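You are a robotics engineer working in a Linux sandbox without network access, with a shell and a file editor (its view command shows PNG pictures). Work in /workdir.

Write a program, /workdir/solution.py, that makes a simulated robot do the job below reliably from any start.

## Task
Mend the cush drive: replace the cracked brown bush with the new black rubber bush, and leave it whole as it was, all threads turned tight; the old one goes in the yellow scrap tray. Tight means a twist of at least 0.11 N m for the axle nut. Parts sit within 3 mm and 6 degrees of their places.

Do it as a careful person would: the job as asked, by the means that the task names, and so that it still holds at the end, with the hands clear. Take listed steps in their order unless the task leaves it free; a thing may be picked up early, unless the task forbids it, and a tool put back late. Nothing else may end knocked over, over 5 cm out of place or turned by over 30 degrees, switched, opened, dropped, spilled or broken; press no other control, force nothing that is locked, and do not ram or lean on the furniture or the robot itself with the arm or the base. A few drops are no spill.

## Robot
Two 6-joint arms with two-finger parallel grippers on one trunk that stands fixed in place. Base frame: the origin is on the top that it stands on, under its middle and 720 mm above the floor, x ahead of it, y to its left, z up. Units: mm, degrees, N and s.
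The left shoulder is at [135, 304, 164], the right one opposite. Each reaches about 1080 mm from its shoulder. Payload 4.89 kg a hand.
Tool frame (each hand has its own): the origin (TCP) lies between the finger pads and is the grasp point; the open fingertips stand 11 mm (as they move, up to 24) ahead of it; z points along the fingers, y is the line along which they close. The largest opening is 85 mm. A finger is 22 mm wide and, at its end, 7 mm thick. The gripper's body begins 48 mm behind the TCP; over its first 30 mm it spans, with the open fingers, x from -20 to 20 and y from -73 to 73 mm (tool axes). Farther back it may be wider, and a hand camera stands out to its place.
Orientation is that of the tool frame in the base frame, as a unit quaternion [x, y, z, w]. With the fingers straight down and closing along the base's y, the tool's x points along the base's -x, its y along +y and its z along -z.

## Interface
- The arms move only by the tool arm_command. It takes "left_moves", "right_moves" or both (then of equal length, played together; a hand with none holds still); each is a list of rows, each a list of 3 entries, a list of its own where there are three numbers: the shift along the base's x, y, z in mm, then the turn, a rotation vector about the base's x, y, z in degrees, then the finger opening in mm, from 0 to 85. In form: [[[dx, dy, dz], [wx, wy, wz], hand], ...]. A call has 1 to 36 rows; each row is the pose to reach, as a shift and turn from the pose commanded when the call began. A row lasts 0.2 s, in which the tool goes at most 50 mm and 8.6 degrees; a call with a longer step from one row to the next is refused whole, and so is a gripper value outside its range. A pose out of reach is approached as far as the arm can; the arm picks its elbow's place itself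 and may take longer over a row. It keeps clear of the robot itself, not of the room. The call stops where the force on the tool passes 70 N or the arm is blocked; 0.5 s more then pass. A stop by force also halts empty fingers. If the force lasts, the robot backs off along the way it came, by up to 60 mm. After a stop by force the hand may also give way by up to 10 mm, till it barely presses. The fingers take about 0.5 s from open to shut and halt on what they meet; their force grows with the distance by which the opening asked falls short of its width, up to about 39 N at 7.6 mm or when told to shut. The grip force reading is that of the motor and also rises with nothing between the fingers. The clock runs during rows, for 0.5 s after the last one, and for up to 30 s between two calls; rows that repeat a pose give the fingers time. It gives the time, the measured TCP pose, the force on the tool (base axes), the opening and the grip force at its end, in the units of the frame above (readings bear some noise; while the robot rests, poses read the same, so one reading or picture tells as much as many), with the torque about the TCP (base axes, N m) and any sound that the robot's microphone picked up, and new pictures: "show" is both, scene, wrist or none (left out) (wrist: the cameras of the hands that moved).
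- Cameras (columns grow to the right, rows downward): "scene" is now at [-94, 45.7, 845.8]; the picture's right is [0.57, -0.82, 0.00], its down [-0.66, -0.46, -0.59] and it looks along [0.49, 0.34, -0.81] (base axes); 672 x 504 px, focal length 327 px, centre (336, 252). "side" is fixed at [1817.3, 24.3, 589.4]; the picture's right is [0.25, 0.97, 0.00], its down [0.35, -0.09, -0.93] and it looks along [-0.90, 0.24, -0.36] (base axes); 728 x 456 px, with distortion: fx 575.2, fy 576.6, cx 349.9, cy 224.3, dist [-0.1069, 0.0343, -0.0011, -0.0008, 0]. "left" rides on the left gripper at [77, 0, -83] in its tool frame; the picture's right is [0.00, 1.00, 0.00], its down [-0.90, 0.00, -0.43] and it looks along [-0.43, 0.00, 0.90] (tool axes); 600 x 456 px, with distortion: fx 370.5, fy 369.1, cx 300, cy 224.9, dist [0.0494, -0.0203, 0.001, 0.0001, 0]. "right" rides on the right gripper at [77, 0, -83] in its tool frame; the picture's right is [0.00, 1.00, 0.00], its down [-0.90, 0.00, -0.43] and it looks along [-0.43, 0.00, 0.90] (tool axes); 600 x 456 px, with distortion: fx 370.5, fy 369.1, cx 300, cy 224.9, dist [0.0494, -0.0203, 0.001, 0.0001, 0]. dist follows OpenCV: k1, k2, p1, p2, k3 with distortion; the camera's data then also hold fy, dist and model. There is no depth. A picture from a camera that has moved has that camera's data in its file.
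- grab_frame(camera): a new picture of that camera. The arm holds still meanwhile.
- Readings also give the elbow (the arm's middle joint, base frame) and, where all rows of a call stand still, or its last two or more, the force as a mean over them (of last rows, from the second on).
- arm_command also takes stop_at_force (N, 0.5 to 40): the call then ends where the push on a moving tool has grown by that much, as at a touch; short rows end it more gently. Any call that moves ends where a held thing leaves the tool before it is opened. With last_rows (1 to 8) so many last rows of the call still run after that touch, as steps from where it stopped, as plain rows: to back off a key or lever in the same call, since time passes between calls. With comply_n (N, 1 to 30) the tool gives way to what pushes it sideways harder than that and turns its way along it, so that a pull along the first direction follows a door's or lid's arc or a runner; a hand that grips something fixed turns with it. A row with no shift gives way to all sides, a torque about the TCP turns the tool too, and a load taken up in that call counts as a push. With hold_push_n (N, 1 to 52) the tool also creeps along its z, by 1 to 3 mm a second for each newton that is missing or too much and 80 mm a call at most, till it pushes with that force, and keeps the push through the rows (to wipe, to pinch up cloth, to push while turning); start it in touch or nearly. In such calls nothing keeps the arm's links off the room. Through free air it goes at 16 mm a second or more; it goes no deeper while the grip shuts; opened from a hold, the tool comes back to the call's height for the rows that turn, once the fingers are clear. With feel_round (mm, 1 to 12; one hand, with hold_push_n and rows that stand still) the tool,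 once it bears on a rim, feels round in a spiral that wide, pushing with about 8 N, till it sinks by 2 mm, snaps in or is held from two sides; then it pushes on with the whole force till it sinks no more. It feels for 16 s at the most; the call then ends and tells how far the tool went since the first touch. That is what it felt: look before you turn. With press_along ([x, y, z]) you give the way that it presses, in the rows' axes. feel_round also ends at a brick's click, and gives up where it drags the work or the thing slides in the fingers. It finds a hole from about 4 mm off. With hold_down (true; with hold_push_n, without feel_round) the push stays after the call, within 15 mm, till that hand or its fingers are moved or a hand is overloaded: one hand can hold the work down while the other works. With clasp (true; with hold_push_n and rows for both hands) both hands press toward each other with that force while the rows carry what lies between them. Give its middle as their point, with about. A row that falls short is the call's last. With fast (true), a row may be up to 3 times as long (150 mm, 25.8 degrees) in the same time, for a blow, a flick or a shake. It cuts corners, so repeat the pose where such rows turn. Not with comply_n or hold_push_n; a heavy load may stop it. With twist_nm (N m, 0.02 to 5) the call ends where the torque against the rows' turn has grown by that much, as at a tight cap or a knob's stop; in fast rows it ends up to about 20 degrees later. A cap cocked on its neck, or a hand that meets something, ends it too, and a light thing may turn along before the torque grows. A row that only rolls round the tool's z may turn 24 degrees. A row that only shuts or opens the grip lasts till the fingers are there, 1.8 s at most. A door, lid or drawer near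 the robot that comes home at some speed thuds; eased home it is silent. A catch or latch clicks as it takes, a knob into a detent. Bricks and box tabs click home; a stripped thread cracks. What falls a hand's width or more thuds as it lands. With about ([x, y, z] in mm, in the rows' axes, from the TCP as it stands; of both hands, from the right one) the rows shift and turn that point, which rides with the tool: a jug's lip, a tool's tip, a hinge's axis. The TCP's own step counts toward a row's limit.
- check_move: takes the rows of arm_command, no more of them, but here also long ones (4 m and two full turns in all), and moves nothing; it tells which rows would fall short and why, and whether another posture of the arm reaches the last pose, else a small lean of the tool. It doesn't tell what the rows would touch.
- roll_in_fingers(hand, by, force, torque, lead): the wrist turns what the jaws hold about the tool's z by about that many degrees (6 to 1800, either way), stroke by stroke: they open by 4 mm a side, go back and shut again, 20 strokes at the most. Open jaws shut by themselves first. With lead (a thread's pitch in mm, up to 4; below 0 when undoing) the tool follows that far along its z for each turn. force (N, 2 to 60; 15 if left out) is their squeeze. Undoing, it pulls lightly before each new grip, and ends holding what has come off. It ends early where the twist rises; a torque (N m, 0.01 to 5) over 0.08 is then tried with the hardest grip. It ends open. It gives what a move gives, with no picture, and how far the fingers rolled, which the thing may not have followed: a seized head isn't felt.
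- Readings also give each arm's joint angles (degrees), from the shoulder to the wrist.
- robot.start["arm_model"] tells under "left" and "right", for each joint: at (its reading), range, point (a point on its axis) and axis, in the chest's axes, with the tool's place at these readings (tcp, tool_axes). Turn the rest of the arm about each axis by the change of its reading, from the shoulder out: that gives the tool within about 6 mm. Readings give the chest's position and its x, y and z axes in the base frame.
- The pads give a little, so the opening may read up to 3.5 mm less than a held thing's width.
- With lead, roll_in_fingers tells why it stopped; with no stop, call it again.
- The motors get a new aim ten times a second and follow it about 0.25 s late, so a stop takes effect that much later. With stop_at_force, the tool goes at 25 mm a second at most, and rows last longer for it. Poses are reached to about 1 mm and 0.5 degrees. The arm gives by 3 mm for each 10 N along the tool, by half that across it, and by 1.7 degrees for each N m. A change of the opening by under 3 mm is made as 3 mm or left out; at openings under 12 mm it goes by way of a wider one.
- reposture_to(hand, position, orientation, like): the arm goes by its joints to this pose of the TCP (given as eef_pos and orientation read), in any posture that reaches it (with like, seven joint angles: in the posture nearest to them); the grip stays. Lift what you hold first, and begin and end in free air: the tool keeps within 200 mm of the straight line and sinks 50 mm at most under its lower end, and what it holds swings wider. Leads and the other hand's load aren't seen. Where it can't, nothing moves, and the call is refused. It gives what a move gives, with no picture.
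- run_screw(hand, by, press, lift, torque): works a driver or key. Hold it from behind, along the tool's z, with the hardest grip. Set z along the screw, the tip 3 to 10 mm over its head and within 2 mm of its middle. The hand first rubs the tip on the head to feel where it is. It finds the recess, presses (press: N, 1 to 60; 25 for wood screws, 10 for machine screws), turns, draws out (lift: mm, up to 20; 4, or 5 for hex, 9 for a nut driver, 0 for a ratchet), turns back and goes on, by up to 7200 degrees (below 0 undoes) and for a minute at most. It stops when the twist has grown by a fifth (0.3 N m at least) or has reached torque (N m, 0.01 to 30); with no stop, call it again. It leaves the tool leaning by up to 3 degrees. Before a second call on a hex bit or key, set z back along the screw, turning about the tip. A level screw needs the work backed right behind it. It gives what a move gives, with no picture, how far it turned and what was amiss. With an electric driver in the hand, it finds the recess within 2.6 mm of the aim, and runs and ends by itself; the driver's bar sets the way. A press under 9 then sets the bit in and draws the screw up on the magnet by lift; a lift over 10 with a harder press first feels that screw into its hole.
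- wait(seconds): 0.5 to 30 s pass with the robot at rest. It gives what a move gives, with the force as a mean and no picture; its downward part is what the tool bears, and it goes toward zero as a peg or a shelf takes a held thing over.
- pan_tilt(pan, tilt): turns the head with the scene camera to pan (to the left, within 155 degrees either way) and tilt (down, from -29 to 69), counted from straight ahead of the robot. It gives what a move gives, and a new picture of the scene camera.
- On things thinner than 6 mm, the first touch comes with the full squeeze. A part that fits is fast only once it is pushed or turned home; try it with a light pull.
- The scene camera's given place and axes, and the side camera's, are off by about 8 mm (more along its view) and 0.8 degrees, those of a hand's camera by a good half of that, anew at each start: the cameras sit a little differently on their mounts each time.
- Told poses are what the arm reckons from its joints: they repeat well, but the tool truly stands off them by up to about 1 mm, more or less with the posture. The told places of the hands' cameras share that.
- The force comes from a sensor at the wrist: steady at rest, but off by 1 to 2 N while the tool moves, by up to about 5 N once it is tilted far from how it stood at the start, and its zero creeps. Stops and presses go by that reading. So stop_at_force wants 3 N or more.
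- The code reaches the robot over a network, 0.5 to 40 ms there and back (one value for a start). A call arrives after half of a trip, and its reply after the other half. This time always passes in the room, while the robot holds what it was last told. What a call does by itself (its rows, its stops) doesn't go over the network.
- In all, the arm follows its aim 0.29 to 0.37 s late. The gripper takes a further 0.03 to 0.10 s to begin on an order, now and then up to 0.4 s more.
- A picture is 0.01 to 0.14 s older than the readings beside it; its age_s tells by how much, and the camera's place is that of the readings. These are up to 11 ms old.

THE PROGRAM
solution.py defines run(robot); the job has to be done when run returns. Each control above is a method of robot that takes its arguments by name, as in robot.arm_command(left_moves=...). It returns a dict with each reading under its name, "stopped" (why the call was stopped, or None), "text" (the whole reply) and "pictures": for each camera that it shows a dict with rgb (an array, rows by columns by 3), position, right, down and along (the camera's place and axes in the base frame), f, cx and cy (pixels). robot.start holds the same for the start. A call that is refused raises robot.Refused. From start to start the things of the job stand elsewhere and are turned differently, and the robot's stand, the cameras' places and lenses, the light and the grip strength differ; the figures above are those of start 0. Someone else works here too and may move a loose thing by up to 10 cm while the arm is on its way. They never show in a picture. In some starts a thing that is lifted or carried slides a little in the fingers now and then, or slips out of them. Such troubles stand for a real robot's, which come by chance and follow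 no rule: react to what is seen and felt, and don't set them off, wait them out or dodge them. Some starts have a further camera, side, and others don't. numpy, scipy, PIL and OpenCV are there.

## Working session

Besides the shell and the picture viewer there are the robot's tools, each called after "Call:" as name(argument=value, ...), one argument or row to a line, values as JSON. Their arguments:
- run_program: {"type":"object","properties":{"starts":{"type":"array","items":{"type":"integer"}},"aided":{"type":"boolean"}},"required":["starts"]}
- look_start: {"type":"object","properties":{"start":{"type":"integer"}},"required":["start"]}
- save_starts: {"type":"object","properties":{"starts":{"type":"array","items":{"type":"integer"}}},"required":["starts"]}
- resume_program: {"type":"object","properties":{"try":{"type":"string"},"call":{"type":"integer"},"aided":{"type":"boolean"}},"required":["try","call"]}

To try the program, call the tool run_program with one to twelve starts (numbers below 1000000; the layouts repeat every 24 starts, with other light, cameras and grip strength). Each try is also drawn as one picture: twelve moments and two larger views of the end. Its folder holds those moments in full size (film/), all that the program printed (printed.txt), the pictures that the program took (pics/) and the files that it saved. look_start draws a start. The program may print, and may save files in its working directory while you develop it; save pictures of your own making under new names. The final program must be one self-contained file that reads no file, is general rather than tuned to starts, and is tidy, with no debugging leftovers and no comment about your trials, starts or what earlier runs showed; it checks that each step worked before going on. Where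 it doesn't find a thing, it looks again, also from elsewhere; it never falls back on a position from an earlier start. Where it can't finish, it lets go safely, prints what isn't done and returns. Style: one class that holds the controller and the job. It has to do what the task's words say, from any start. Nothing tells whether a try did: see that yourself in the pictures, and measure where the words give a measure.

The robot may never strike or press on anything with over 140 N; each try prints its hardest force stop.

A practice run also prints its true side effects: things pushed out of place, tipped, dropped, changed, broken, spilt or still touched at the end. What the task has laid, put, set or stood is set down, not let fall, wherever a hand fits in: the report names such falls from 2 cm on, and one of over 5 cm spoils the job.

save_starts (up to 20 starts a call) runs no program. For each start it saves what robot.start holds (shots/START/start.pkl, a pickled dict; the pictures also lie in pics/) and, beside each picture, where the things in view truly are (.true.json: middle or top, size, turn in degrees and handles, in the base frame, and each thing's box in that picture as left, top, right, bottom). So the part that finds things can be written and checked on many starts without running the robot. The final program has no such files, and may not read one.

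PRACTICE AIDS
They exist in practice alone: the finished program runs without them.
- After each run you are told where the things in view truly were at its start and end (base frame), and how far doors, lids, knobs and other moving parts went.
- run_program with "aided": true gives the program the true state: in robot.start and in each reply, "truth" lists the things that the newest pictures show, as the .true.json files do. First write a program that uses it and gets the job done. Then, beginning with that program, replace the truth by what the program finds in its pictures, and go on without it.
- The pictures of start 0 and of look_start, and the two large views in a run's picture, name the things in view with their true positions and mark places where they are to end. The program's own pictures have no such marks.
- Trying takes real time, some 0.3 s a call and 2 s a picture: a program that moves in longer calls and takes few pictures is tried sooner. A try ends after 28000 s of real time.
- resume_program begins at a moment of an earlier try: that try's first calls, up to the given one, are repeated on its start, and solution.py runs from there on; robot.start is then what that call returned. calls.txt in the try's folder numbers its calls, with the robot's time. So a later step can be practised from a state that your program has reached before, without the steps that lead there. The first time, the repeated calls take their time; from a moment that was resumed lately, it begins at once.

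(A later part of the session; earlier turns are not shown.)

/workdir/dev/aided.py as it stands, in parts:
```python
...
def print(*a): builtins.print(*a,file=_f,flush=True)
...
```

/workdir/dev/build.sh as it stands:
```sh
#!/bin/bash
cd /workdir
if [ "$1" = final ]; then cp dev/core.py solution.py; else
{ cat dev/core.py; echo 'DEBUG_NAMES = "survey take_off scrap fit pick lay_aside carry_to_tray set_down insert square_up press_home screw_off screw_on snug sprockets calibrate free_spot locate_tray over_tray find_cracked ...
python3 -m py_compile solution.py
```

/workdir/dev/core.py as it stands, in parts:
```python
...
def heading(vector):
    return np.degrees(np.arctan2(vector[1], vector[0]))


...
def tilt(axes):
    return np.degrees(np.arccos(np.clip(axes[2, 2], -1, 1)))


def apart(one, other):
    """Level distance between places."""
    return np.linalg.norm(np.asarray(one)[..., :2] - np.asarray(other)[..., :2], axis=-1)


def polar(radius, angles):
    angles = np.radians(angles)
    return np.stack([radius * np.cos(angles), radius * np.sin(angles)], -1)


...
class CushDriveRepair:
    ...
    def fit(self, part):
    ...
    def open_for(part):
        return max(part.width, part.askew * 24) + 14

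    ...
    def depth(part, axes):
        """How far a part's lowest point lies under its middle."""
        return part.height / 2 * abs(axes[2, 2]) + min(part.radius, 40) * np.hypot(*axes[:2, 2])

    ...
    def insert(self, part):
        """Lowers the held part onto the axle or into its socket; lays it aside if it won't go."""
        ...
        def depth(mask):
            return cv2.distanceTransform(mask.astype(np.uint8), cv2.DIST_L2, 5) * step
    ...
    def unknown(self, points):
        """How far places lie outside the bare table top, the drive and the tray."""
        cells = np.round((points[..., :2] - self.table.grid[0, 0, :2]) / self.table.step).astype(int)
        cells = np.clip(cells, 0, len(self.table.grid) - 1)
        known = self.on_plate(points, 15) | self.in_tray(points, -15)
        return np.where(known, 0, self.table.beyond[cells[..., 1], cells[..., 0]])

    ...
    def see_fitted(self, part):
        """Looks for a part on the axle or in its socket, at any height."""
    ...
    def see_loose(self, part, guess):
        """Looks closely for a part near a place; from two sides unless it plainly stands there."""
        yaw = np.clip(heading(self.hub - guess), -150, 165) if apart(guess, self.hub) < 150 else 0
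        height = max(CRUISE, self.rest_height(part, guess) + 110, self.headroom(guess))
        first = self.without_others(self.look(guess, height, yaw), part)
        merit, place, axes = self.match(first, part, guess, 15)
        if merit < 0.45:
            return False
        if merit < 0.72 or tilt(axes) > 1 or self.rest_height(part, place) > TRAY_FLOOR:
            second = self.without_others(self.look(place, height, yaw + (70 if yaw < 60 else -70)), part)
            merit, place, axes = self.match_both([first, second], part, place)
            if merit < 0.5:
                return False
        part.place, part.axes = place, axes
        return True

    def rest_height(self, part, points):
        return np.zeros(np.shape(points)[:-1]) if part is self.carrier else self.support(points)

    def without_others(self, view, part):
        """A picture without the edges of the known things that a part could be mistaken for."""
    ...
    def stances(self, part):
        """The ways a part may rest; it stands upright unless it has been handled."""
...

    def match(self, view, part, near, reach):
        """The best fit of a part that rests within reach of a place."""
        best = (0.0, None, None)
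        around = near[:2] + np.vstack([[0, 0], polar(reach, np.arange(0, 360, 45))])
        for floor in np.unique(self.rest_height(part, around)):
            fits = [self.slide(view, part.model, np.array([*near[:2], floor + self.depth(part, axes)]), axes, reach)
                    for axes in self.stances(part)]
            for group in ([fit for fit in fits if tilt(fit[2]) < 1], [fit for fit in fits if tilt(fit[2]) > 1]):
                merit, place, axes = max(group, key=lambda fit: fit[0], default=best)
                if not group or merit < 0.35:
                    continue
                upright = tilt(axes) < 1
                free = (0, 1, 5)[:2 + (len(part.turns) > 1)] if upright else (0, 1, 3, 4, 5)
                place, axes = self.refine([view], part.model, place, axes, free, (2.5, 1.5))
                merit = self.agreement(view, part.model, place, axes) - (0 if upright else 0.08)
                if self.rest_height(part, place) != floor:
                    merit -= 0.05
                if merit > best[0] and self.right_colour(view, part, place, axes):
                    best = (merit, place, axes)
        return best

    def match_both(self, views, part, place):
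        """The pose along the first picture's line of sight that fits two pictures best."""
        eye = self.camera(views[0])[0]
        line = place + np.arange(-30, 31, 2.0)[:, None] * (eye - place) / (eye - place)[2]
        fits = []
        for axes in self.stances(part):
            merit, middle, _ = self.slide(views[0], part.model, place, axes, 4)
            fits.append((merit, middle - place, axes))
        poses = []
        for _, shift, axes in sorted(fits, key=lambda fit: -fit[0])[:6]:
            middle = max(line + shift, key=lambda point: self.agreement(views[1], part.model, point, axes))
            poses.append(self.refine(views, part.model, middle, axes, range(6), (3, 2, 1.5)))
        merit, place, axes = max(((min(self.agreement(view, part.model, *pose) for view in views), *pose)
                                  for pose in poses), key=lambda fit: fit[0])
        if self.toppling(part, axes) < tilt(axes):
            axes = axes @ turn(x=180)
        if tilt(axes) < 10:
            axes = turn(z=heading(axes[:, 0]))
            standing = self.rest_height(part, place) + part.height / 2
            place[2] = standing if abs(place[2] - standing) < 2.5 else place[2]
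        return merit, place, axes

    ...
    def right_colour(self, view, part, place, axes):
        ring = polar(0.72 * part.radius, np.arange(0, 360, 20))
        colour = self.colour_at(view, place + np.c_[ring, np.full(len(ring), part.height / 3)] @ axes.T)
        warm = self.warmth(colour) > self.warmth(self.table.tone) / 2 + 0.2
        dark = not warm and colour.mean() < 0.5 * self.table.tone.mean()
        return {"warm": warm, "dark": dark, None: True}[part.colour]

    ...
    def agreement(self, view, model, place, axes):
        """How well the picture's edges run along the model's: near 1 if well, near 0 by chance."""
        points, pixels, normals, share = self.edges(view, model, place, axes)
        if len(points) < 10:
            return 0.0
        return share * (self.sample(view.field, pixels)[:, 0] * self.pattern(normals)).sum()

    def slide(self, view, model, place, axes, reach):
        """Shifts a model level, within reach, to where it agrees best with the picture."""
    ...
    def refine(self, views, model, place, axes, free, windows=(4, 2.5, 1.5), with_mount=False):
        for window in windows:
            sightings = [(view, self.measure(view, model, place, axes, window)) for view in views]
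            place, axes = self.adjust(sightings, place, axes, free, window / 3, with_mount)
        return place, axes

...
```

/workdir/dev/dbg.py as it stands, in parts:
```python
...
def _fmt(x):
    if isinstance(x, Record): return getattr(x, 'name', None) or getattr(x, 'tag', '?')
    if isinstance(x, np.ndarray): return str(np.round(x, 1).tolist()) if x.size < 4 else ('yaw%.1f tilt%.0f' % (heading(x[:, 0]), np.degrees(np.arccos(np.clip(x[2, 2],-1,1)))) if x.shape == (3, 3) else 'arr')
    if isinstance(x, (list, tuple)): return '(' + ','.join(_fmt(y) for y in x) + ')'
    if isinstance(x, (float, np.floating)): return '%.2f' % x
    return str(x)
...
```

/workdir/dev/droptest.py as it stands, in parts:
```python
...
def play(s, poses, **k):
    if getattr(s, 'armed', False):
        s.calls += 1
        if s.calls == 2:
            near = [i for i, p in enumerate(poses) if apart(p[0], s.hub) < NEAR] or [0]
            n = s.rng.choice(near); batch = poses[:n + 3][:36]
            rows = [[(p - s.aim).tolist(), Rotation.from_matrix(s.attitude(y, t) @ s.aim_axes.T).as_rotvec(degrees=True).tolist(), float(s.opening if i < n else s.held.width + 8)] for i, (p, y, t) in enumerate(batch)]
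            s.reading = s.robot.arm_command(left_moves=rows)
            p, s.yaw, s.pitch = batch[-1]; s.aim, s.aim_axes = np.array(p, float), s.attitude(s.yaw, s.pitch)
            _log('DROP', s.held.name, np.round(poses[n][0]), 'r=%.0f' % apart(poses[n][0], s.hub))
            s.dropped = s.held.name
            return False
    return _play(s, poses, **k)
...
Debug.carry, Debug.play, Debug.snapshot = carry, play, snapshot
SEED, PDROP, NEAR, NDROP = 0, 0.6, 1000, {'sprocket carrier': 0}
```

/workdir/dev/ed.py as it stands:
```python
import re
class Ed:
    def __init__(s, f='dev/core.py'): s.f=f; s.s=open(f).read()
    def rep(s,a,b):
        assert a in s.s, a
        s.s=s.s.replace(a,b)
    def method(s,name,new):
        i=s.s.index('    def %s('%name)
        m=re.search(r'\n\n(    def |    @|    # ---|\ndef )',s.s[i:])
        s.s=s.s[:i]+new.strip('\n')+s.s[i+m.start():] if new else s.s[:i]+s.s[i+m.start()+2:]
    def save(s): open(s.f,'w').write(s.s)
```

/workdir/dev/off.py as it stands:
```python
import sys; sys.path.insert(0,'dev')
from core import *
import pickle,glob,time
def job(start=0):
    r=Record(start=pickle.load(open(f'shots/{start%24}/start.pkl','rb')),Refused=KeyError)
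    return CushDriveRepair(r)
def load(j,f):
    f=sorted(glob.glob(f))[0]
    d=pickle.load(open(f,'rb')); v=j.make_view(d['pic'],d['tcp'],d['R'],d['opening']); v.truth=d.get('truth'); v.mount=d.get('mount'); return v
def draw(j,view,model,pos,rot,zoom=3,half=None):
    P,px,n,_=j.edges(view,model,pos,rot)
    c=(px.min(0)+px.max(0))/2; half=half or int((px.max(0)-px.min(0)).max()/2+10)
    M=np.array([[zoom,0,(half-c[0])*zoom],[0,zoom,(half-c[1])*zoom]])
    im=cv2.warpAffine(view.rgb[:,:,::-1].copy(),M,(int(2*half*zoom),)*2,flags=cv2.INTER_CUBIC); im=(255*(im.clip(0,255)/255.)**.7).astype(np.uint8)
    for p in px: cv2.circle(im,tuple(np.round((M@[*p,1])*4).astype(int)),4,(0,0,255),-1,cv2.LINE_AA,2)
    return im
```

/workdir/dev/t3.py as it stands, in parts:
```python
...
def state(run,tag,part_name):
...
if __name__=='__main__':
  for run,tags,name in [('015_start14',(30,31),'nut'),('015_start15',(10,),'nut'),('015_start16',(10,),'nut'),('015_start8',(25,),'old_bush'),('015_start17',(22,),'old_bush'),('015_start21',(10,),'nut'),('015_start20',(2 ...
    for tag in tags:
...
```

View /workdir/tmp/a.png

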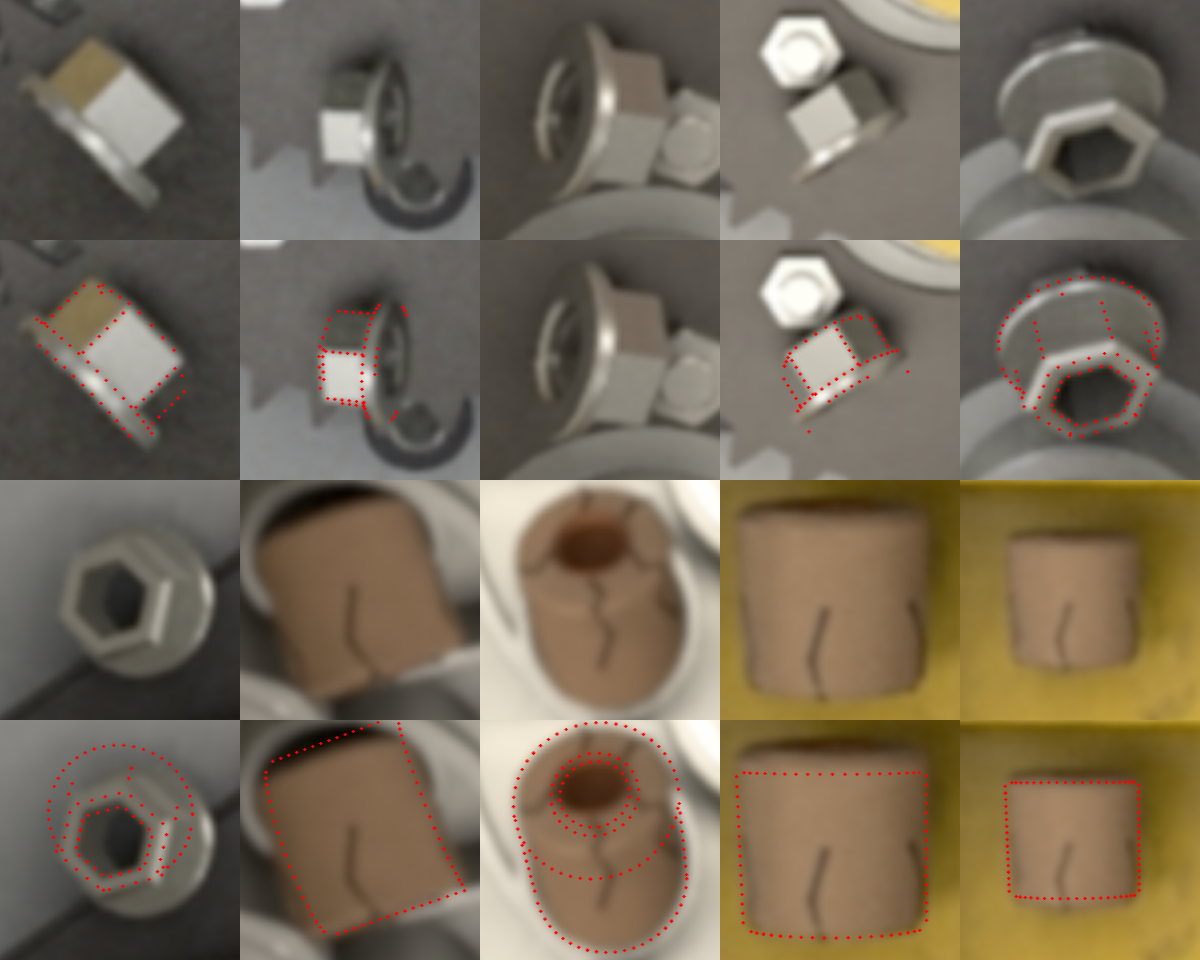

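```bash
cd /workdir; python3 - <<'E'
import sys; sys.path.insert(0,'dev')
from ed import Ed
e=Ed()
e.rep('''                merit, place, axes = max(group, key=lambda fit: fit[0], default=best)
                if not group or merit < 0.35:
                    continue
                upright = tilt(axes) < 1
''','''              for merit, place, axes in sorted(group, key=lambda fit: -fit[0])[:2]:
                if merit < 0.27:
                    continue
                upright = tilt(axes) < 1
''')
e.rep('if merit > 0.45 and self.unknown','if merit > 0.27 and self.unknown')
e.rep("(0 if upright else 0.08)","(0 if upright else 0.04)")
e.save()
E
sed -i "s/('015_start14',(30,31),'nut'),('015_start15',(10,),'nut'),('015_start16',(10,),'nut')/('015_start14',(30,),'nut'),('015_start15',(9,10,14),'nut'),('015_start16',(9,10),'nut')/" dev/t3.py; python3 dev/t3.py; ls runs/015_start15 | sed -n 9,22p | tr '\n' ' '
```

```text
015_start14 30 nut true [756. 366.  76.] 110 z250 [([768, 443, 20], 0.48), ([755, 366, 79], 0.47), ([779, 612, 13], 0.43)] 24s
015_start15 9 nut true [740. 353.  76.] 110 z175 [([772, 438, 20], 0.32), ([640, 208, 13], 0.32), ([634, 303, 13], 0.31)] 18s
015_start15 10 nut true [740. 353.  76.] 110 z250 [([741, 353, 79], 0.48), ([768, 441, 20], 0.46), ([911, 410, 17], 0.44)] 21s
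015_start15 14 nut true [740. 353.  76.] 110 z145 [([742, 350, 79], 0.42), ([745, 465, 13], 0.36), ([600, 336, 13], 0.35)] 15s
015_start16 9 nut true [674. 351.  76.] 20 z175 [([882, 421, 17], 0.45), ([674, 352, 76], 0.43), ([826, 346, 13], 0.35)] 17s
015_start16 10 nut true [674. 351.  76.] 20 z250 [([678, 300, 13], 0.4), ([911, 411, 17], 0.37), ([628, 445, 20], 0.36)] 22s
015_start8 25 old_bush true [725. 346.  53.] 43 z250 [([728, 347, 63], 0.53), ([737, 365, 59], 0.42), ([877, 339, 17], 0.36)] 14s
015_start17 22 old_bush true [880. 366.  17.] 90 z241 [([879, 365, 17], 0.6), ([960, 409, 21], 0.35), ([871, 409, 21], 0.33)] 12s
015_start21 10 nut true [787. 338.  11.] 31 z250 [([787, 337, 11], 0.57), ([879, 571, 13], 0.43), ([774, 439, 20], 0.43)] 19s
015_start20 25 old_bush true [694. 258.  12.] 0 z250 [([877, 405, 17], 0.34), ([700, 265, 17], 0.34), ([972, 410, 21], 0.31)] 13s
015_start21 29 new_bush true [607. 449.  12.] 0 z155 [([656, 366, 58], 0.42), ([719, 441, 63], 0.41), ([752, 444, 20], 0.38)] 14s
09_see_loose_nut.pkl 10_match.pkl 11_see_loose_nut.pkl 12_see_loose_nut.pkl 13_match.pkl 14_see_loose_nut.pkl 15_see_loose_nut.pkl 16_match.pkl 17_see_loose_nut.pkl 18_see_loose_nut.pkl 19_see_loose_nut.pkl 20_match.pkl 21_see_loose_nut.pkl 22_see_loose_nut.pkl 
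```

```bash
cd /workdir; python3 - <<'E'
import sys; sys.path.insert(0,'dev')
from ed import Ed
e=Ed()
e.method('match','''
    def match(self, view, part, near, reach):
        """The best fit of a part that rests within reach of a place."""
        around = near[:2] + np.vstack([[0, 0], polar(reach, np.arange(0, 360, 45))])
        fits = [self.slide(view, part.model, np.array([*near[:2], floor + self.depth(part, axes)]), axes, reach)
                for floor in np.unique(self.rest_height(part, around)) for axes in self.stances(part)]
        fits.sort(key=lambda fit: -fit[0])
        best = (0.0, None, None)
        for upright, free in ((True, (0, 1, 5) if len(part.turns) > 1 else (0, 1)), (False, (0, 1, 3, 4, 5))):
            for _, place, axes in [fit for fit in fits if fit[0] > 0.27 and (tilt(fit[2]) < 1) == upright][:3]:
                resting = abs(place[2] - self.depth(part, axes) - self.rest_height(part, place)) < 1
                place, axes = self.refine([view], part.model, place, axes, free, (2.5, 1.5))
                merit = self.agreement(view, part.model, place, axes) - 0.04 * (not upright) - 0.08 * (not resting)
                if merit > best[0] and self.right_colour(view, part, place, axes):
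                    best = (merit, place, axes)
        return best
''')
e.rep('''                if merit > 0.27 and self.unknown(place) < 15:
                    found.append((merit, place))''','''                if merit > 0.35 and self.unknown(place) < 15:
                    found.append((merit - (0 if part.place is None else apart(place, part.place) / 2000), place))''')
e.rep('''        if merit < 0.45:
            return False
        if merit < 0.72''','''        if merit < 0.33:
            return False
        if merit < 0.7''')
e.rep('''            if merit < 0.5:
                return False
        part.place, part.axes = place, axes''','''            if merit < 0.44:
                return False
        part.place, part.axes = place, axes''')
e.rep('((min(self.agreement(view, part.model, *pose) for view in views), *pose)','((np.mean([self.agreement(view, part.model, *pose) for view in views]), *pose)')
e.save()
s=open('dev/build.sh').read().replace('candidates match','candidates match match_both'); open('dev/build.sh','w').write(s)
s=open('dev/dbg.py').read()
s=s.replace("('yaw%.1f tilt%.0f' % (heading(x[:, 0]), np.degrees(np.arccos(np.clip(x[2, 2],-1,1))))","('yaw%.1f tilt%.0f' % (heading(x[:, 0] if tilt(x) < 1 else x[:, 2]), tilt(x))")
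open('dev/dbg.py','w').write(s)
s=open('dev/droptest.py').read()
s=s.replace("near = [i for i, p in enumerate(poses) if apart(p[0], s.hub) < NEAR] or [0]","near = [i for i, p in enumerate(poses[:33]) if apart(p[0], s.hub) < NEAR and p[1] == poses[i - 1][1] and i] or [1]")
s=s.replace("s.held.width + 8)","s.open_for(s.held) - 3)")
s=s.replace("SEED, PDROP, NEAR, NDROP = 0, 0.6, 1000, {'sprocket carrier': 0}","SEED, PDROP, NEAR, NDROP = 1, 0.4, 125, {'sprocket carrier': 0}")
open('dev/droptest.py','w').write(s)
E
cat > dev/t5.py <<'E'
# regression of scores on normal runs
from t3 import *
import collections
R=collections.defaultdict(list)
for s in (0,2,3,6,9,13):
    run=f'014_start{s}'
    for f in sorted(glob.glob(f'runs/{run}/*_see_*.pkl')):
        b=f.split('/')[-1][:-4]; tag=int(b[:2]); kind,name=b.split('_')[2:4]
        if name=='bush': name='old_bush' if 17<=tag<=20 else 'new_bush'
        j,v,part=state(run,tag,name)
        if kind=='loose':
            if apart(part.place,v.tcp)>10: continue
            m,p,a=j.match(j.without_others(v,part),part,part.place,15); R['loose '+name].append((round(m,2),round(float(apart(p,part.place)),1),round(tilt(a))))
        else:
            j.look=lambda *a: v; sc=[]; ag=j.agreement
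            j.agreement=lambda *a:(sc.append(ag(*a)),sc[-1])[1]
            ok=j.see_fitted(part); R['fit '+name].append((round(sc[-1],2),ok and round(float(part.place[2]),1)))
for k,v in sorted(R.items()): print(k,' '.join(str(tuple(float(y) for y in x)).replace(' ','') for x in sorted(v)[:7]))
E
python3 dev/t5.py
```

```text
fit carrier (0.83,59.0) (0.83,59.0) (0.84,59.0) (0.85,59.0) (0.85,59.0) (0.85,59.0) (0.86,59.0)
fit new_bush (0.76,44.0) (0.77,44.0) (0.77,44.0) (0.8,44.0) (0.8,44.0) (0.84,44.0)
fit nut (0.73,102.0) (0.73,102.0) (0.74,102.0) (0.74,102.0) (0.75,102.0) (0.76,102.0) (0.77,102.0)
fit old_bush (0.74,44.0) (0.75,44.0) (0.76,44.0) (0.77,44.0) (0.78,44.0) (0.78,44.0)
fit spacer (0.51,83.0) (0.52,83.0) (0.54,83.0) (0.61,83.0) (0.61,83.0) (0.61,83.0) (0.62,83.0)
fit washer (0.79,92.5) (0.82,92.5) (0.83,92.5) (0.83,92.5) (0.83,92.5) (0.85,92.5) (0.85,92.5)
loose carrier (0.86,0.4,0.0) (0.88,0.3,0.0) (0.88,0.5,0.0) (0.9,0.3,0.0) (0.9,0.7,0.0) (0.91,0.7,0.0) (0.92,0.2,0.0)
loose new_bush (0.74,1.1,0.0) (0.74,1.3,0.0) (0.84,0.7,0.0) (0.84,1.1,0.0) (0.85,0.3,0.0) (0.85,0.4,0.0) (0.85,0.5,0.0)
loose nut (0.82,0.3,0.0) (0.82,0.3,0.0) (0.83,0.9,0.0) (0.84,0.7,0.0) (0.84,1.3,0.0) (0.85,1.3,0.0) (0.86,0.5,0.0)
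loose old_bush (0.76,0.6,0.0) (0.76,1.4,0.0) (0.76,1.5,0.0) (0.79,0.1,0.0) (0.8,0.3,0.0) (0.8,0.8,0.0)
loose spacer (0.84,0.2,0.0) (0.86,0.7,0.0) (0.88,0.6,0.0) (0.88,1.0,0.0) (0.89,0.4,0.0) (0.89,0.8,0.0) (0.9,0.7,21.0)
loose washer (0.96,0.1,0.0) (0.97,0.1,0.0) (0.97,0.1,0.0) (0.97,0.9,0.0) (0.97,0.9,0.0) (0.98,0.1,0.0) (0.98,0.2,0.0)
```

```bash
cd /workdir; wc -l dev/core.py dev/core_v1.py; cat dev/build.sh; sed -n 1,420p dev/core.py
```

```text
  1153 dev/core.py
  1032 dev/core_v1.py
  2185 total
#!/bin/bash
cd /workdir
if [ "$1" = final ]; then cp dev/core.py solution.py; else
{ cat dev/core.py; echo 'DEBUG_NAMES = "survey take_off scrap fit pick lay_aside carry_to_tray set_down insert square_up press_home screw_off screw_on snug sprockets calibrate free_spot locate_tray over_tray find_cracked_bush locate see_fitted see_loose candidates match match_both'" $EXTRA"'"'; cat dev/dbg.py; for f in "${@:2}"; do cat $f; done; } > solution.py; fi
python3 -m py_compile solution.py
"""Mends the cush drive with the left arm and its hand camera.

Things are found by matching edge models of their shapes against the pictures; the camera's
mount is calibrated on the drive itself. Units are mm, degrees and N, in the base frame.
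"""
from types import SimpleNamespace as Record

import cv2
import numpy as np
from scipy.spatial.transform import Rotation


def turn(x=0.0, y=0.0, z=0.0):
    return Rotation.from_rotvec([x, y, z], degrees=True).as_matrix()


def heading(vector):
    return np.degrees(np.arctan2(vector[1], vector[0]))


def wrap(angle, period=360):
    return (angle + period / 2) % period - period / 2


def tilt(axes):
    return np.degrees(np.arccos(np.clip(axes[2, 2], -1, 1)))


def apart(one, other):
    """Level distance between places."""
    return np.linalg.norm(np.asarray(one)[..., :2] - np.asarray(other)[..., :2], axis=-1)


def polar(radius, angles):
    angles = np.radians(angles)
    return np.stack([radius * np.cos(angles), radius * np.sin(angles)], -1)


def polygon(corners, per_side):
    """An outline: points along it, and its direction at each."""
    sides = np.roll(corners, -1, 0) - corners
    shares = (np.arange(per_side) + 0.5) / per_side
    points = (corners[:, None] + shares[:, None] * sides[:, None]).reshape(-1, 2)
    return points, np.repeat(sides / np.linalg.norm(sides, axis=1)[:, None], per_side, 0)


def circle(radius):
    angles = np.linspace(0, 360, int(np.clip(4 * radius, 24, 72)), endpoint=False)
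    return polar(radius, angles), polar(1, angles + 90)


def hexagon(flats):
    return polygon(polar(flats / np.sqrt(3), np.arange(30, 390, 60)), 4)


def solid(outline, low, high, at=(0, 0), drawn=True, ribs=()):
    """An outline raised between two heights. One that isn't drawn shows only its upright ribs."""
    return Record(outline=outline, low=low, high=high, at=np.array(at, float), drawn=drawn, ribs=ribs)


def mark(outline, height, at=(0, 0)):
    """An outline on a flat face."""
    return solid(outline, height - 0.01, height, at)


def raised(model, by):
    return [solid(s.outline, s.low + by, s.high + by, s.at, s.drawn, s.ribs) for s in model]


# Shapes of the loose parts, about their middles.
DIAGONALS = (45, 135, 225, 315)
PIN_CIRCLE = 40
TEETH = polygon(polar(np.tile([69.5, 76.9, 76.9, 69.5], 36),
                      (np.arange(0, 360, 10)[:, None] + [-6.6, -3.8, -2.6, 0.2]).ravel()), 1)
SPROCKET = ([mark(TEETH, 6.7), mark(circle(29.8), 6.7)]
            + [mark(hexagon(12.7), 12, polar(PIN_CIRCLE, a)) for a in DIAGONALS])
CARRIER = SPROCKET + [solid(circle(21.9), 4, 17, drawn=False)]
NUT = [solid(circle(11.3), -6, -3.5), mark(circle(6), -6.2),
       solid(hexagon(16.6), -3.5, 5, drawn=False, ribs=polar(9.6, np.arange(30, 390, 60))),
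       solid(hexagon(14.9), 5.8, 6), mark(hexagon(10.7), 6)]
WASHER = [solid(circle(15.7), -3.5, 3.5), mark(circle(7), 3.5)]
SPACER = [solid(circle(11.25), -6, 6), mark(circle(6.9), 6)]
BUSH = [solid(circle(12.9), -10, 10.6), mark(circle(6.8), 12), mark(circle(5.4), 12)]

# The whole drive, about the middle of its plate's underside.
PLATE_SIDE, PLATE_TOP, BOLT_CIRCLE = 160, 6.6, 97.5
HUB_RADIUS, HUB_TOP = 70, 46
SPROCKET_RADIUS, SPROCKET_TOP = 77, 65.7
AXLE_TOP = 109
DRIVE = (raised(CARRIER, 59)
         + [mark(circle(15.8), 96), solid(circle(11), 77, AXLE_TOP, drawn=False),
            solid(circle(HUB_RADIUS - 2), PLATE_TOP, HUB_TOP, drawn=False),
            solid(polygon(polar(PLATE_SIDE / np.sqrt(2), DIAGONALS), 40), 0, PLATE_TOP)]
         + [mark(circle(6.35), 8.4, polar(BOLT_CIRCLE, a)) for a in DIAGONALS])
PITCH = 1.5
TRAY_FLOOR, TRAY_RIM = 4, 30

SHOULDER = (135, 304)
CRUISE = 145          # height of the TCP at which the fingers pass over the axle
INSPECT = 185         # height of the TCP for pictures of the drive
SURVEY = 400          # height of the TCP for pictures of the table
VANTAGES = (((430, 380), 0), ((720, 380), 0), ((800, 380), 160), ((560, 330), 160), ((620, 380), 80))
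LEAN, LEAN_YAW = 65, -70    # the hand's attitude that stands a toppled part up
WIDE_OPEN = 85
SNUG = 0.25           # N m; the nut counts as tight from 0.11 on
ATTEMPTS = 6


class CushDriveRepair:
    """The job, the search for its parts and the control of the arm."""

    def __init__(self, robot):
        self.robot = robot
        self.reading = robot.start
        self.aim, self.aim_axes = self.tcp, self.tool_axes
        self.yaw, self.pitch = heading(self.tool_axes[:, 1]) - 90, 0.0
        self.opening = WIDE_OPEN
        picture = robot.start["pictures"]["left"]
        self.lens_place = (np.array(picture["position"]) - self.tcp) @ self.tool_axes
        self.lens_axes = np.array([picture[k] for k in ("right", "down", "along")]) @ self.tool_axes
        self.mount = np.zeros(6)
        self.hub = self.hub_yaw = self.table = self.tray = self.held = None
        self.blocked, self.close_views = [], []

        def part(name, model, colour, radius, height, width, grip, seat, turns=(0,)):
            """Width is what the fingers read; grip is the TCP's height over the part's middle."""
            return Record(name=name, model=model, colour=colour, radius=radius, height=height,
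                          width=width, grip=grip, seat=seat, turns=turns, socket=np.zeros(2),
                          place=None, axes=np.eye(3), spot=None, fitted=False,
                          offset=None, hang=None, askew=False)

        self.nut = part("axle nut", NUT, None, 12, 12, 16.8, 22.5, 102, np.arange(0, 60, 10))
        self.washer = part("washer", WASHER, "warm", 16, 7, 32, 21.5, 92.5)
        self.spacer = part("spacer", SPACER, None, 12, 12, 23, 20, 83)
        self.carrier = part("sprocket carrier", CARRIER, None, SPROCKET_RADIUS, 36, 44, 30.5, 59,
                            np.arange(-90, 90, 2.5))
        self.old_bush = part("cracked bush", BUSH, "warm", 13, 24, 26, 27.5, 44)
        self.new_bush = part("new bush", BUSH, "dark", 13, 24, 26, 27.5, 44)
        self.stack = [self.carrier, self.spacer, self.washer, self.nut]
        self.parts = self.stack + [self.old_bush, self.new_bush]

    # ------------------------------------------------------------------ the job

    def run(self):
        steps = [("find the drive, the tray and the new bush", self.survey)]
        steps += [(f"take off the {p.name}", lambda p=p: self.take_off(p)) for p in self.stack[::-1]]
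        steps += [("put the cracked bush in the tray", self.scrap)]
        steps += [(f"fit the {p.name}", lambda p=p: self.fit(p)) for p in [self.new_bush] + self.stack]
        for done, (_, step) in enumerate(steps):
            try:
                step()
            except (RuntimeError, self.robot.Refused) as trouble:
                print(f"Stopped: {trouble}. Not done: " + "; ".join(s[0] for s in steps[done:]) + ".")
                break
        else:
            print("The cush drive is mended and the axle nut is tight.")
        self.withdraw()

    def survey(self):
        """Finds the drive and what is around it, and plans where the parts are laid aside."""
        self.clear_right_hand()
        self.move([*self.aim[:2], max(self.aim[2], SURVEY)])
        views = []
        for vantage, yaw in VANTAGES:
            views.append(self.look(vantage, SURVEY, yaw))
            if len(views) > 1 and any(self.calibrate(guess, views) for guess in self.sprockets(views, 0)):
                break
        else:
            raise RuntimeError("the drive isn't found")
        for part in self.stack:
            part.place, part.axes, part.fitted = self.seat_of(part), turn(z=self.hub_yaw), True
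        self.map_table(views)
        self.locate_tray(views)
        self.locate(self.new_bush, views + self.close_views)
        for part in self.stack:
            part.spot = self.free_spot(part)

    def take_off(self, part):
        """Brings a part from wherever it is to stand on the table."""
        for _ in range(ATTEMPTS):
            self.locate(part)
            if self.stands_free(part) and not self.in_the_way(part):
                return
            if self.pick(part):
                self.lay_aside(part)
        raise RuntimeError(f"the {part.name} can't be laid aside")

    def scrap(self):
        bush = self.old_bush
        self.find_cracked_bush()
        for _ in range(ATTEMPTS):
            self.locate(bush)
            if not bush.fitted:
                self.locate_tray()
                if self.in_tray(bush.place, 5):
                    return
            if self.pick(bush) and self.carry_to_tray(bush):
                self.set_down(bush, TRAY_FLOOR)
        raise RuntimeError("the cracked bush doesn't get into the tray")

    def fit(self, part):
        for _ in range(ATTEMPTS):
            self.locate(part)
            if not self.stands_free(part):
                self.take_off(part)
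            if not (self.pick(part) and self.insert(part)):
                continue
            if part is self.nut:
                home = self.screw_on()
            else:
                self.release()
                home = part is not self.new_bush or self.press_home(part)
            if self.see_fitted(part) and home and self.is_seated(part):
                return
        raise RuntimeError(f"the {part.name} doesn't go into its place")

    def withdraw(self):
        """Sets down what is still held and takes the hand clear."""
        try:
            if self.held is not None:
                self.lay_aside(self.held)
        except (RuntimeError, self.robot.Refused) as trouble:
            print(f"While letting go: {trouble}.")
        self.move([*self.aim[:2], max(self.aim[2], SURVEY - 100)])

    # ------------------------------------------------------------------ handling

    def seat_of(self, part):
        return np.array([*(self.hub[:2] + part.socket), part.seat])

    def is_seated(self, part):
        """Spacer and washer have play on the axle, which blurs the height they are seen at."""
        slack = 3.5 if part in (self.spacer, self.washer) else 2
        square = part is not self.carrier or abs(wrap(heading(part.axes[:, 0]) - self.hub_yaw, 90)) < 4
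        return part.fitted and square and part.place[2] < part.seat + slack

    def stands_free(self, part):
        return not part.fitted and part.place[2] < part.height / 2 + 1 and tilt(part.axes) < 1

    def in_the_way(self, part):
        """Whether a part stands by the spot that is kept for one still on the axle."""
        return any(apart(part.place, other.spot) < other.radius + part.radius + 12
                   for other in self.stack if other.fitted and other.spot is not None)

    def pick(self, part):
        """Grips a part where it was last seen and draws it off its seat."""
        part.askew = tilt(part.axes) > 1
        yaw = self.seat_yaw(part) if part.fitted else self.grip_yaw(part, part.place)
        target = part.place + [0, 0, part.grip]
        if part.askew and part is not self.carrier:
            target[2] = max(part.place[2] - 6, self.support(part.place) + 1.5) + self.fingertips(part.width)
        self.travel(target, max(target[2] + 35, AXLE_TOP + 30 if apart(target, self.hub) < 100 else 0),
                    yaw, self.open_for(part))
        if not self.move(target, step=5, stop_at_force=8) and self.tcp[2] > target[2] + 4:
            return False
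        self.held = part
        part.offset = np.array([0, 0, self.aim[2] - part.place[2]])
        part.hang = self.tool_axes.T @ part.axes
        self.jaws(0 if part.askew else part.width - 10)
        if not self.still_held():
            return False
        if part.fitted and part is self.nut:
            self.screw_off()
        elif part.fitted and part.model is BUSH:
            self.move(self.aim + [0, 0, 21], step=3)
        part.fitted = False
        return self.still_held()

    @staticmethod
    def open_for(part):
        return max(part.width, part.askew * 24) + 14

    def release(self):
        self.jaws(self.open_for(self.held))
        self.held = None

    def still_held(self):
        """Checks the width between the fingers, and notes where the part is or was lost."""
        part, width = self.held, self.reading["left_opening"]
        part.place, part.axes = self.tcp + self.tool_axes @ part.offset, self.tool_axes @ part.hang
        if 5 < width < self.open_for(part) - 5 if part.askew else -2 < width - part.width < 3.5:
            return True
        self.release()
        return False

    @staticmethod
    def depth(part, axes):
        """How far a part's lowest point lies under its middle."""
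        return part.height / 2 * abs(axes[2, 2]) + min(part.radius, 40) * np.hypot(*axes[:2, 2])

    def drop(self, part):
        """How far the held part reaches under the TCP."""
        return self.depth(part, part.axes) - (self.tool_axes @ part.offset)[2]

    def seat_yaw(self, part):
        """How the hand is turned at a part's seat."""
        if part is self.nut:
            low = self.roll_range()[0]
            return low + (heading(part.axes[:, 0]) + 30 - low) % 60
        if part.model is BUSH:
            return wrap(heading(part.socket), 180)
        return wrap(self.hub_yaw, 90)

    def grip_yaw(self, part, place):
        """The turn of the hand that keeps fingers, knuckles and camera clear of other things."""
        yaws, dislikes = np.arange(-120, 166, 15), 0
        if part is self.carrier:
            yaws = [self.yaw] if self.held else heading(part.axes[:, 0]) + np.arange(0, 360, 90)
        elif 1 < tilt(part.axes) < 160 and self.held:
            yaws, dislikes = self.yaw + 180 - heading(part.axes[:, 2]) + np.array([0, 45, -45]), 0
        elif 1 < tilt(part.axes) < 160:
            yaws, dislikes = heading(part.axes[:, 2]) + np.array([180, 0, 90, -90]), [0, 3, 12, 12]
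        elif part is self.nut and not self.held:
            yaws = heading(part.axes[:, 0]) + np.arange(30, 390, 60)
        yaws = wrap(np.array(yaws) - 20) + 20
        half = self.open_for(part) / 2
        hand = np.array([[x, side * y, z] for side in (-1, 1) for xs, y, z in (
            ((-13, 0, 13), half + 10, 24), ((-15, 15), half + 24, -5), ((-22, 22), 62, -30),
            ((-22, 22), 75, -45), ((57, 77, 100), 25, -58), ((57, 77, 100), 0, -58)) for x in xs])
        hands = [place + [0, 0, part.grip] + hand @ self.attitude(yaw).T for yaw in yaws]
        clashes = [np.maximum(self.relief(points, part) - points[:, 2], 0).sum() for points in hands]
        return yaws[np.argmin(np.add(clashes, dislikes) + 0.01 * np.abs(yaws) + 1e6 * (np.abs(yaws - 10) > 158))]

    def carry(self, part, target, yaw):
        """Takes the held part over a place, no higher than what it passes calls for."""
        track = self.track(part, self.aim[:2], np.array(target[:2], float))
        radius = apart(track, self.hub)
        if part.model is BUSH:
            foot = np.interp(radius, [90, 115], [64, 48])
        else:
            foot = np.interp(radius - max(part.radius, 30), [8, 28, 82, 100], [AXLE_TOP + 10, 82, 82, 48])
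        way = np.c_[track, foot + self.drop(part)]
        yaws = np.linspace(self.yaw, yaw, int(abs(yaw - self.yaw) / 15) + 2)[1:]
        if radius[0] > radius[-1]:
            poses = [(way[0], y, 0) for y in yaws] + [(place, yaw, 0) for place in way[1:]]
        else:
            poses = [(place, self.yaw, 0) for place in way[1:]] + [(way[-1], y, 0) for y in yaws]
        arrived = self.move(way[0], pitch=0, step=10) and self.play(poses)
        if not self.still_held():
            return False
        if not arrived or apart(self.tcp, target) > 8:
            raise RuntimeError(f"the hand doesn't get the {part.name} where it is to go")
        self.trim()
        return True

    def track(self, part, start, end):
        """A straight track; a bush, which rolls far if it topples, goes round the hub instead."""
        def line(*corners):
            return np.vstack([np.linspace(a, b, int(apart(a, b) / 20) + 1, endpoint=False)
                              for a, b in zip(corners, corners[1:])] + [end])
        if part.model is not BUSH or apart(line(start, end), self.hub).min() > 90:
            return line(start, end)
        first, last = [(heading(place - self.hub[:2]) - 90) % 360 + 90 for place in (start, end)]
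        bearings = np.linspace(first, last, int(abs(last - first) / 10) + 2)
        return line(start, *self.hub[:2] + polar(115, bearings), end)

    def lay_aside(self, part):
        for _ in range(3):
            leaned = turn(y=LEAN) @ turn(z=-self.yaw) @ part.axes
            rights = self.toppling(part, leaned) < self.toppling(part, part.axes) - 25
            if part.spot is None or self.relief(np.array([part.spot]), part)[0] > 0:
                part.spot = self.free_spot(part)
            rest = np.array([*(self.free_spot(part, leaning=True) if rights else part.spot), part.height / 2])
            if not self.carry(part, rest, LEAN_YAW if rights else self.grip_yaw(part, rest)):
                return
            if rights:
                self.move(self.aim, pitch=LEAN)
            if not self.still_held() or self.set_down(part, 0):
                return
            self.blocked.append(Record(place=rest, radius=part.radius))
            part.spot = None
        raise RuntimeError(f"there is no room for the {part.name}")

    def toppling(self, part, axes):
        """How far a part is from standing; only the nut and the carrier have a top and a bottom."""
        return tilt(axes) if len(part.turns) > 1 else min(tilt(axes), 180 - tilt(axes))

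    def carry_to_tray(self, bush):
        for _ in range(3):
            if not self.carry(bush, self.tray.place, self.tray.yaw):
                return False
            if self.over_tray(self.snapshot()):
                return True
            self.locate_tray()
            if not self.still_held():
                return False
        raise RuntimeError("the tray doesn't stay in one place")

    def set_down(self, part, floor):
        """Lowers the held part till it bears, and lets go unless something is in its way."""
        rest = floor + self.drop(part)
        self.move([*self.aim[:2], rest - 8], step=5, stop_at_force=4)
        if self.still_held():
            if self.tcp[2] > rest + 10:
                return False
            part.place[2] = floor + part.height / 2
            self.release()
        return True

    def insert(self, part):
        """Lowers the held part onto the axle or into its socket; lays it aside if it won't go."""
        seat = self.seat_of(part)
        yaw = self.roll_range()[1] if part is self.nut else self.seat_yaw(part)
        if not self.carry(part, seat, yaw):
            return False
        if part is self.carrier:
            self.square_up(part)
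        rise = part.height / 2 + part.offset[2]
        entry = (HUB_TOP if part.model is BUSH else AXLE_TOP) + rise
        bottom = seat[2] + part.offset[2] + (8 if part is self.nut else 0)
        over = (seat - self.tool_axes @ part.offset)[:2]
        self.move([*over, entry + 10], step=10)
        force = 8 if part is self.carrier else 5
        for felt in range(3):
            self.move([*self.aim[:2], bottom - 5], step=5, stop_at_force=force)
            if not self.still_held():
                return False
            if self.tcp[2] < bottom + 2.5 or felt == 2:
                break
            self.play([(self.aim, self.yaw, self.pitch)] * 2, hold_push_n=10, feel_round=5)
```

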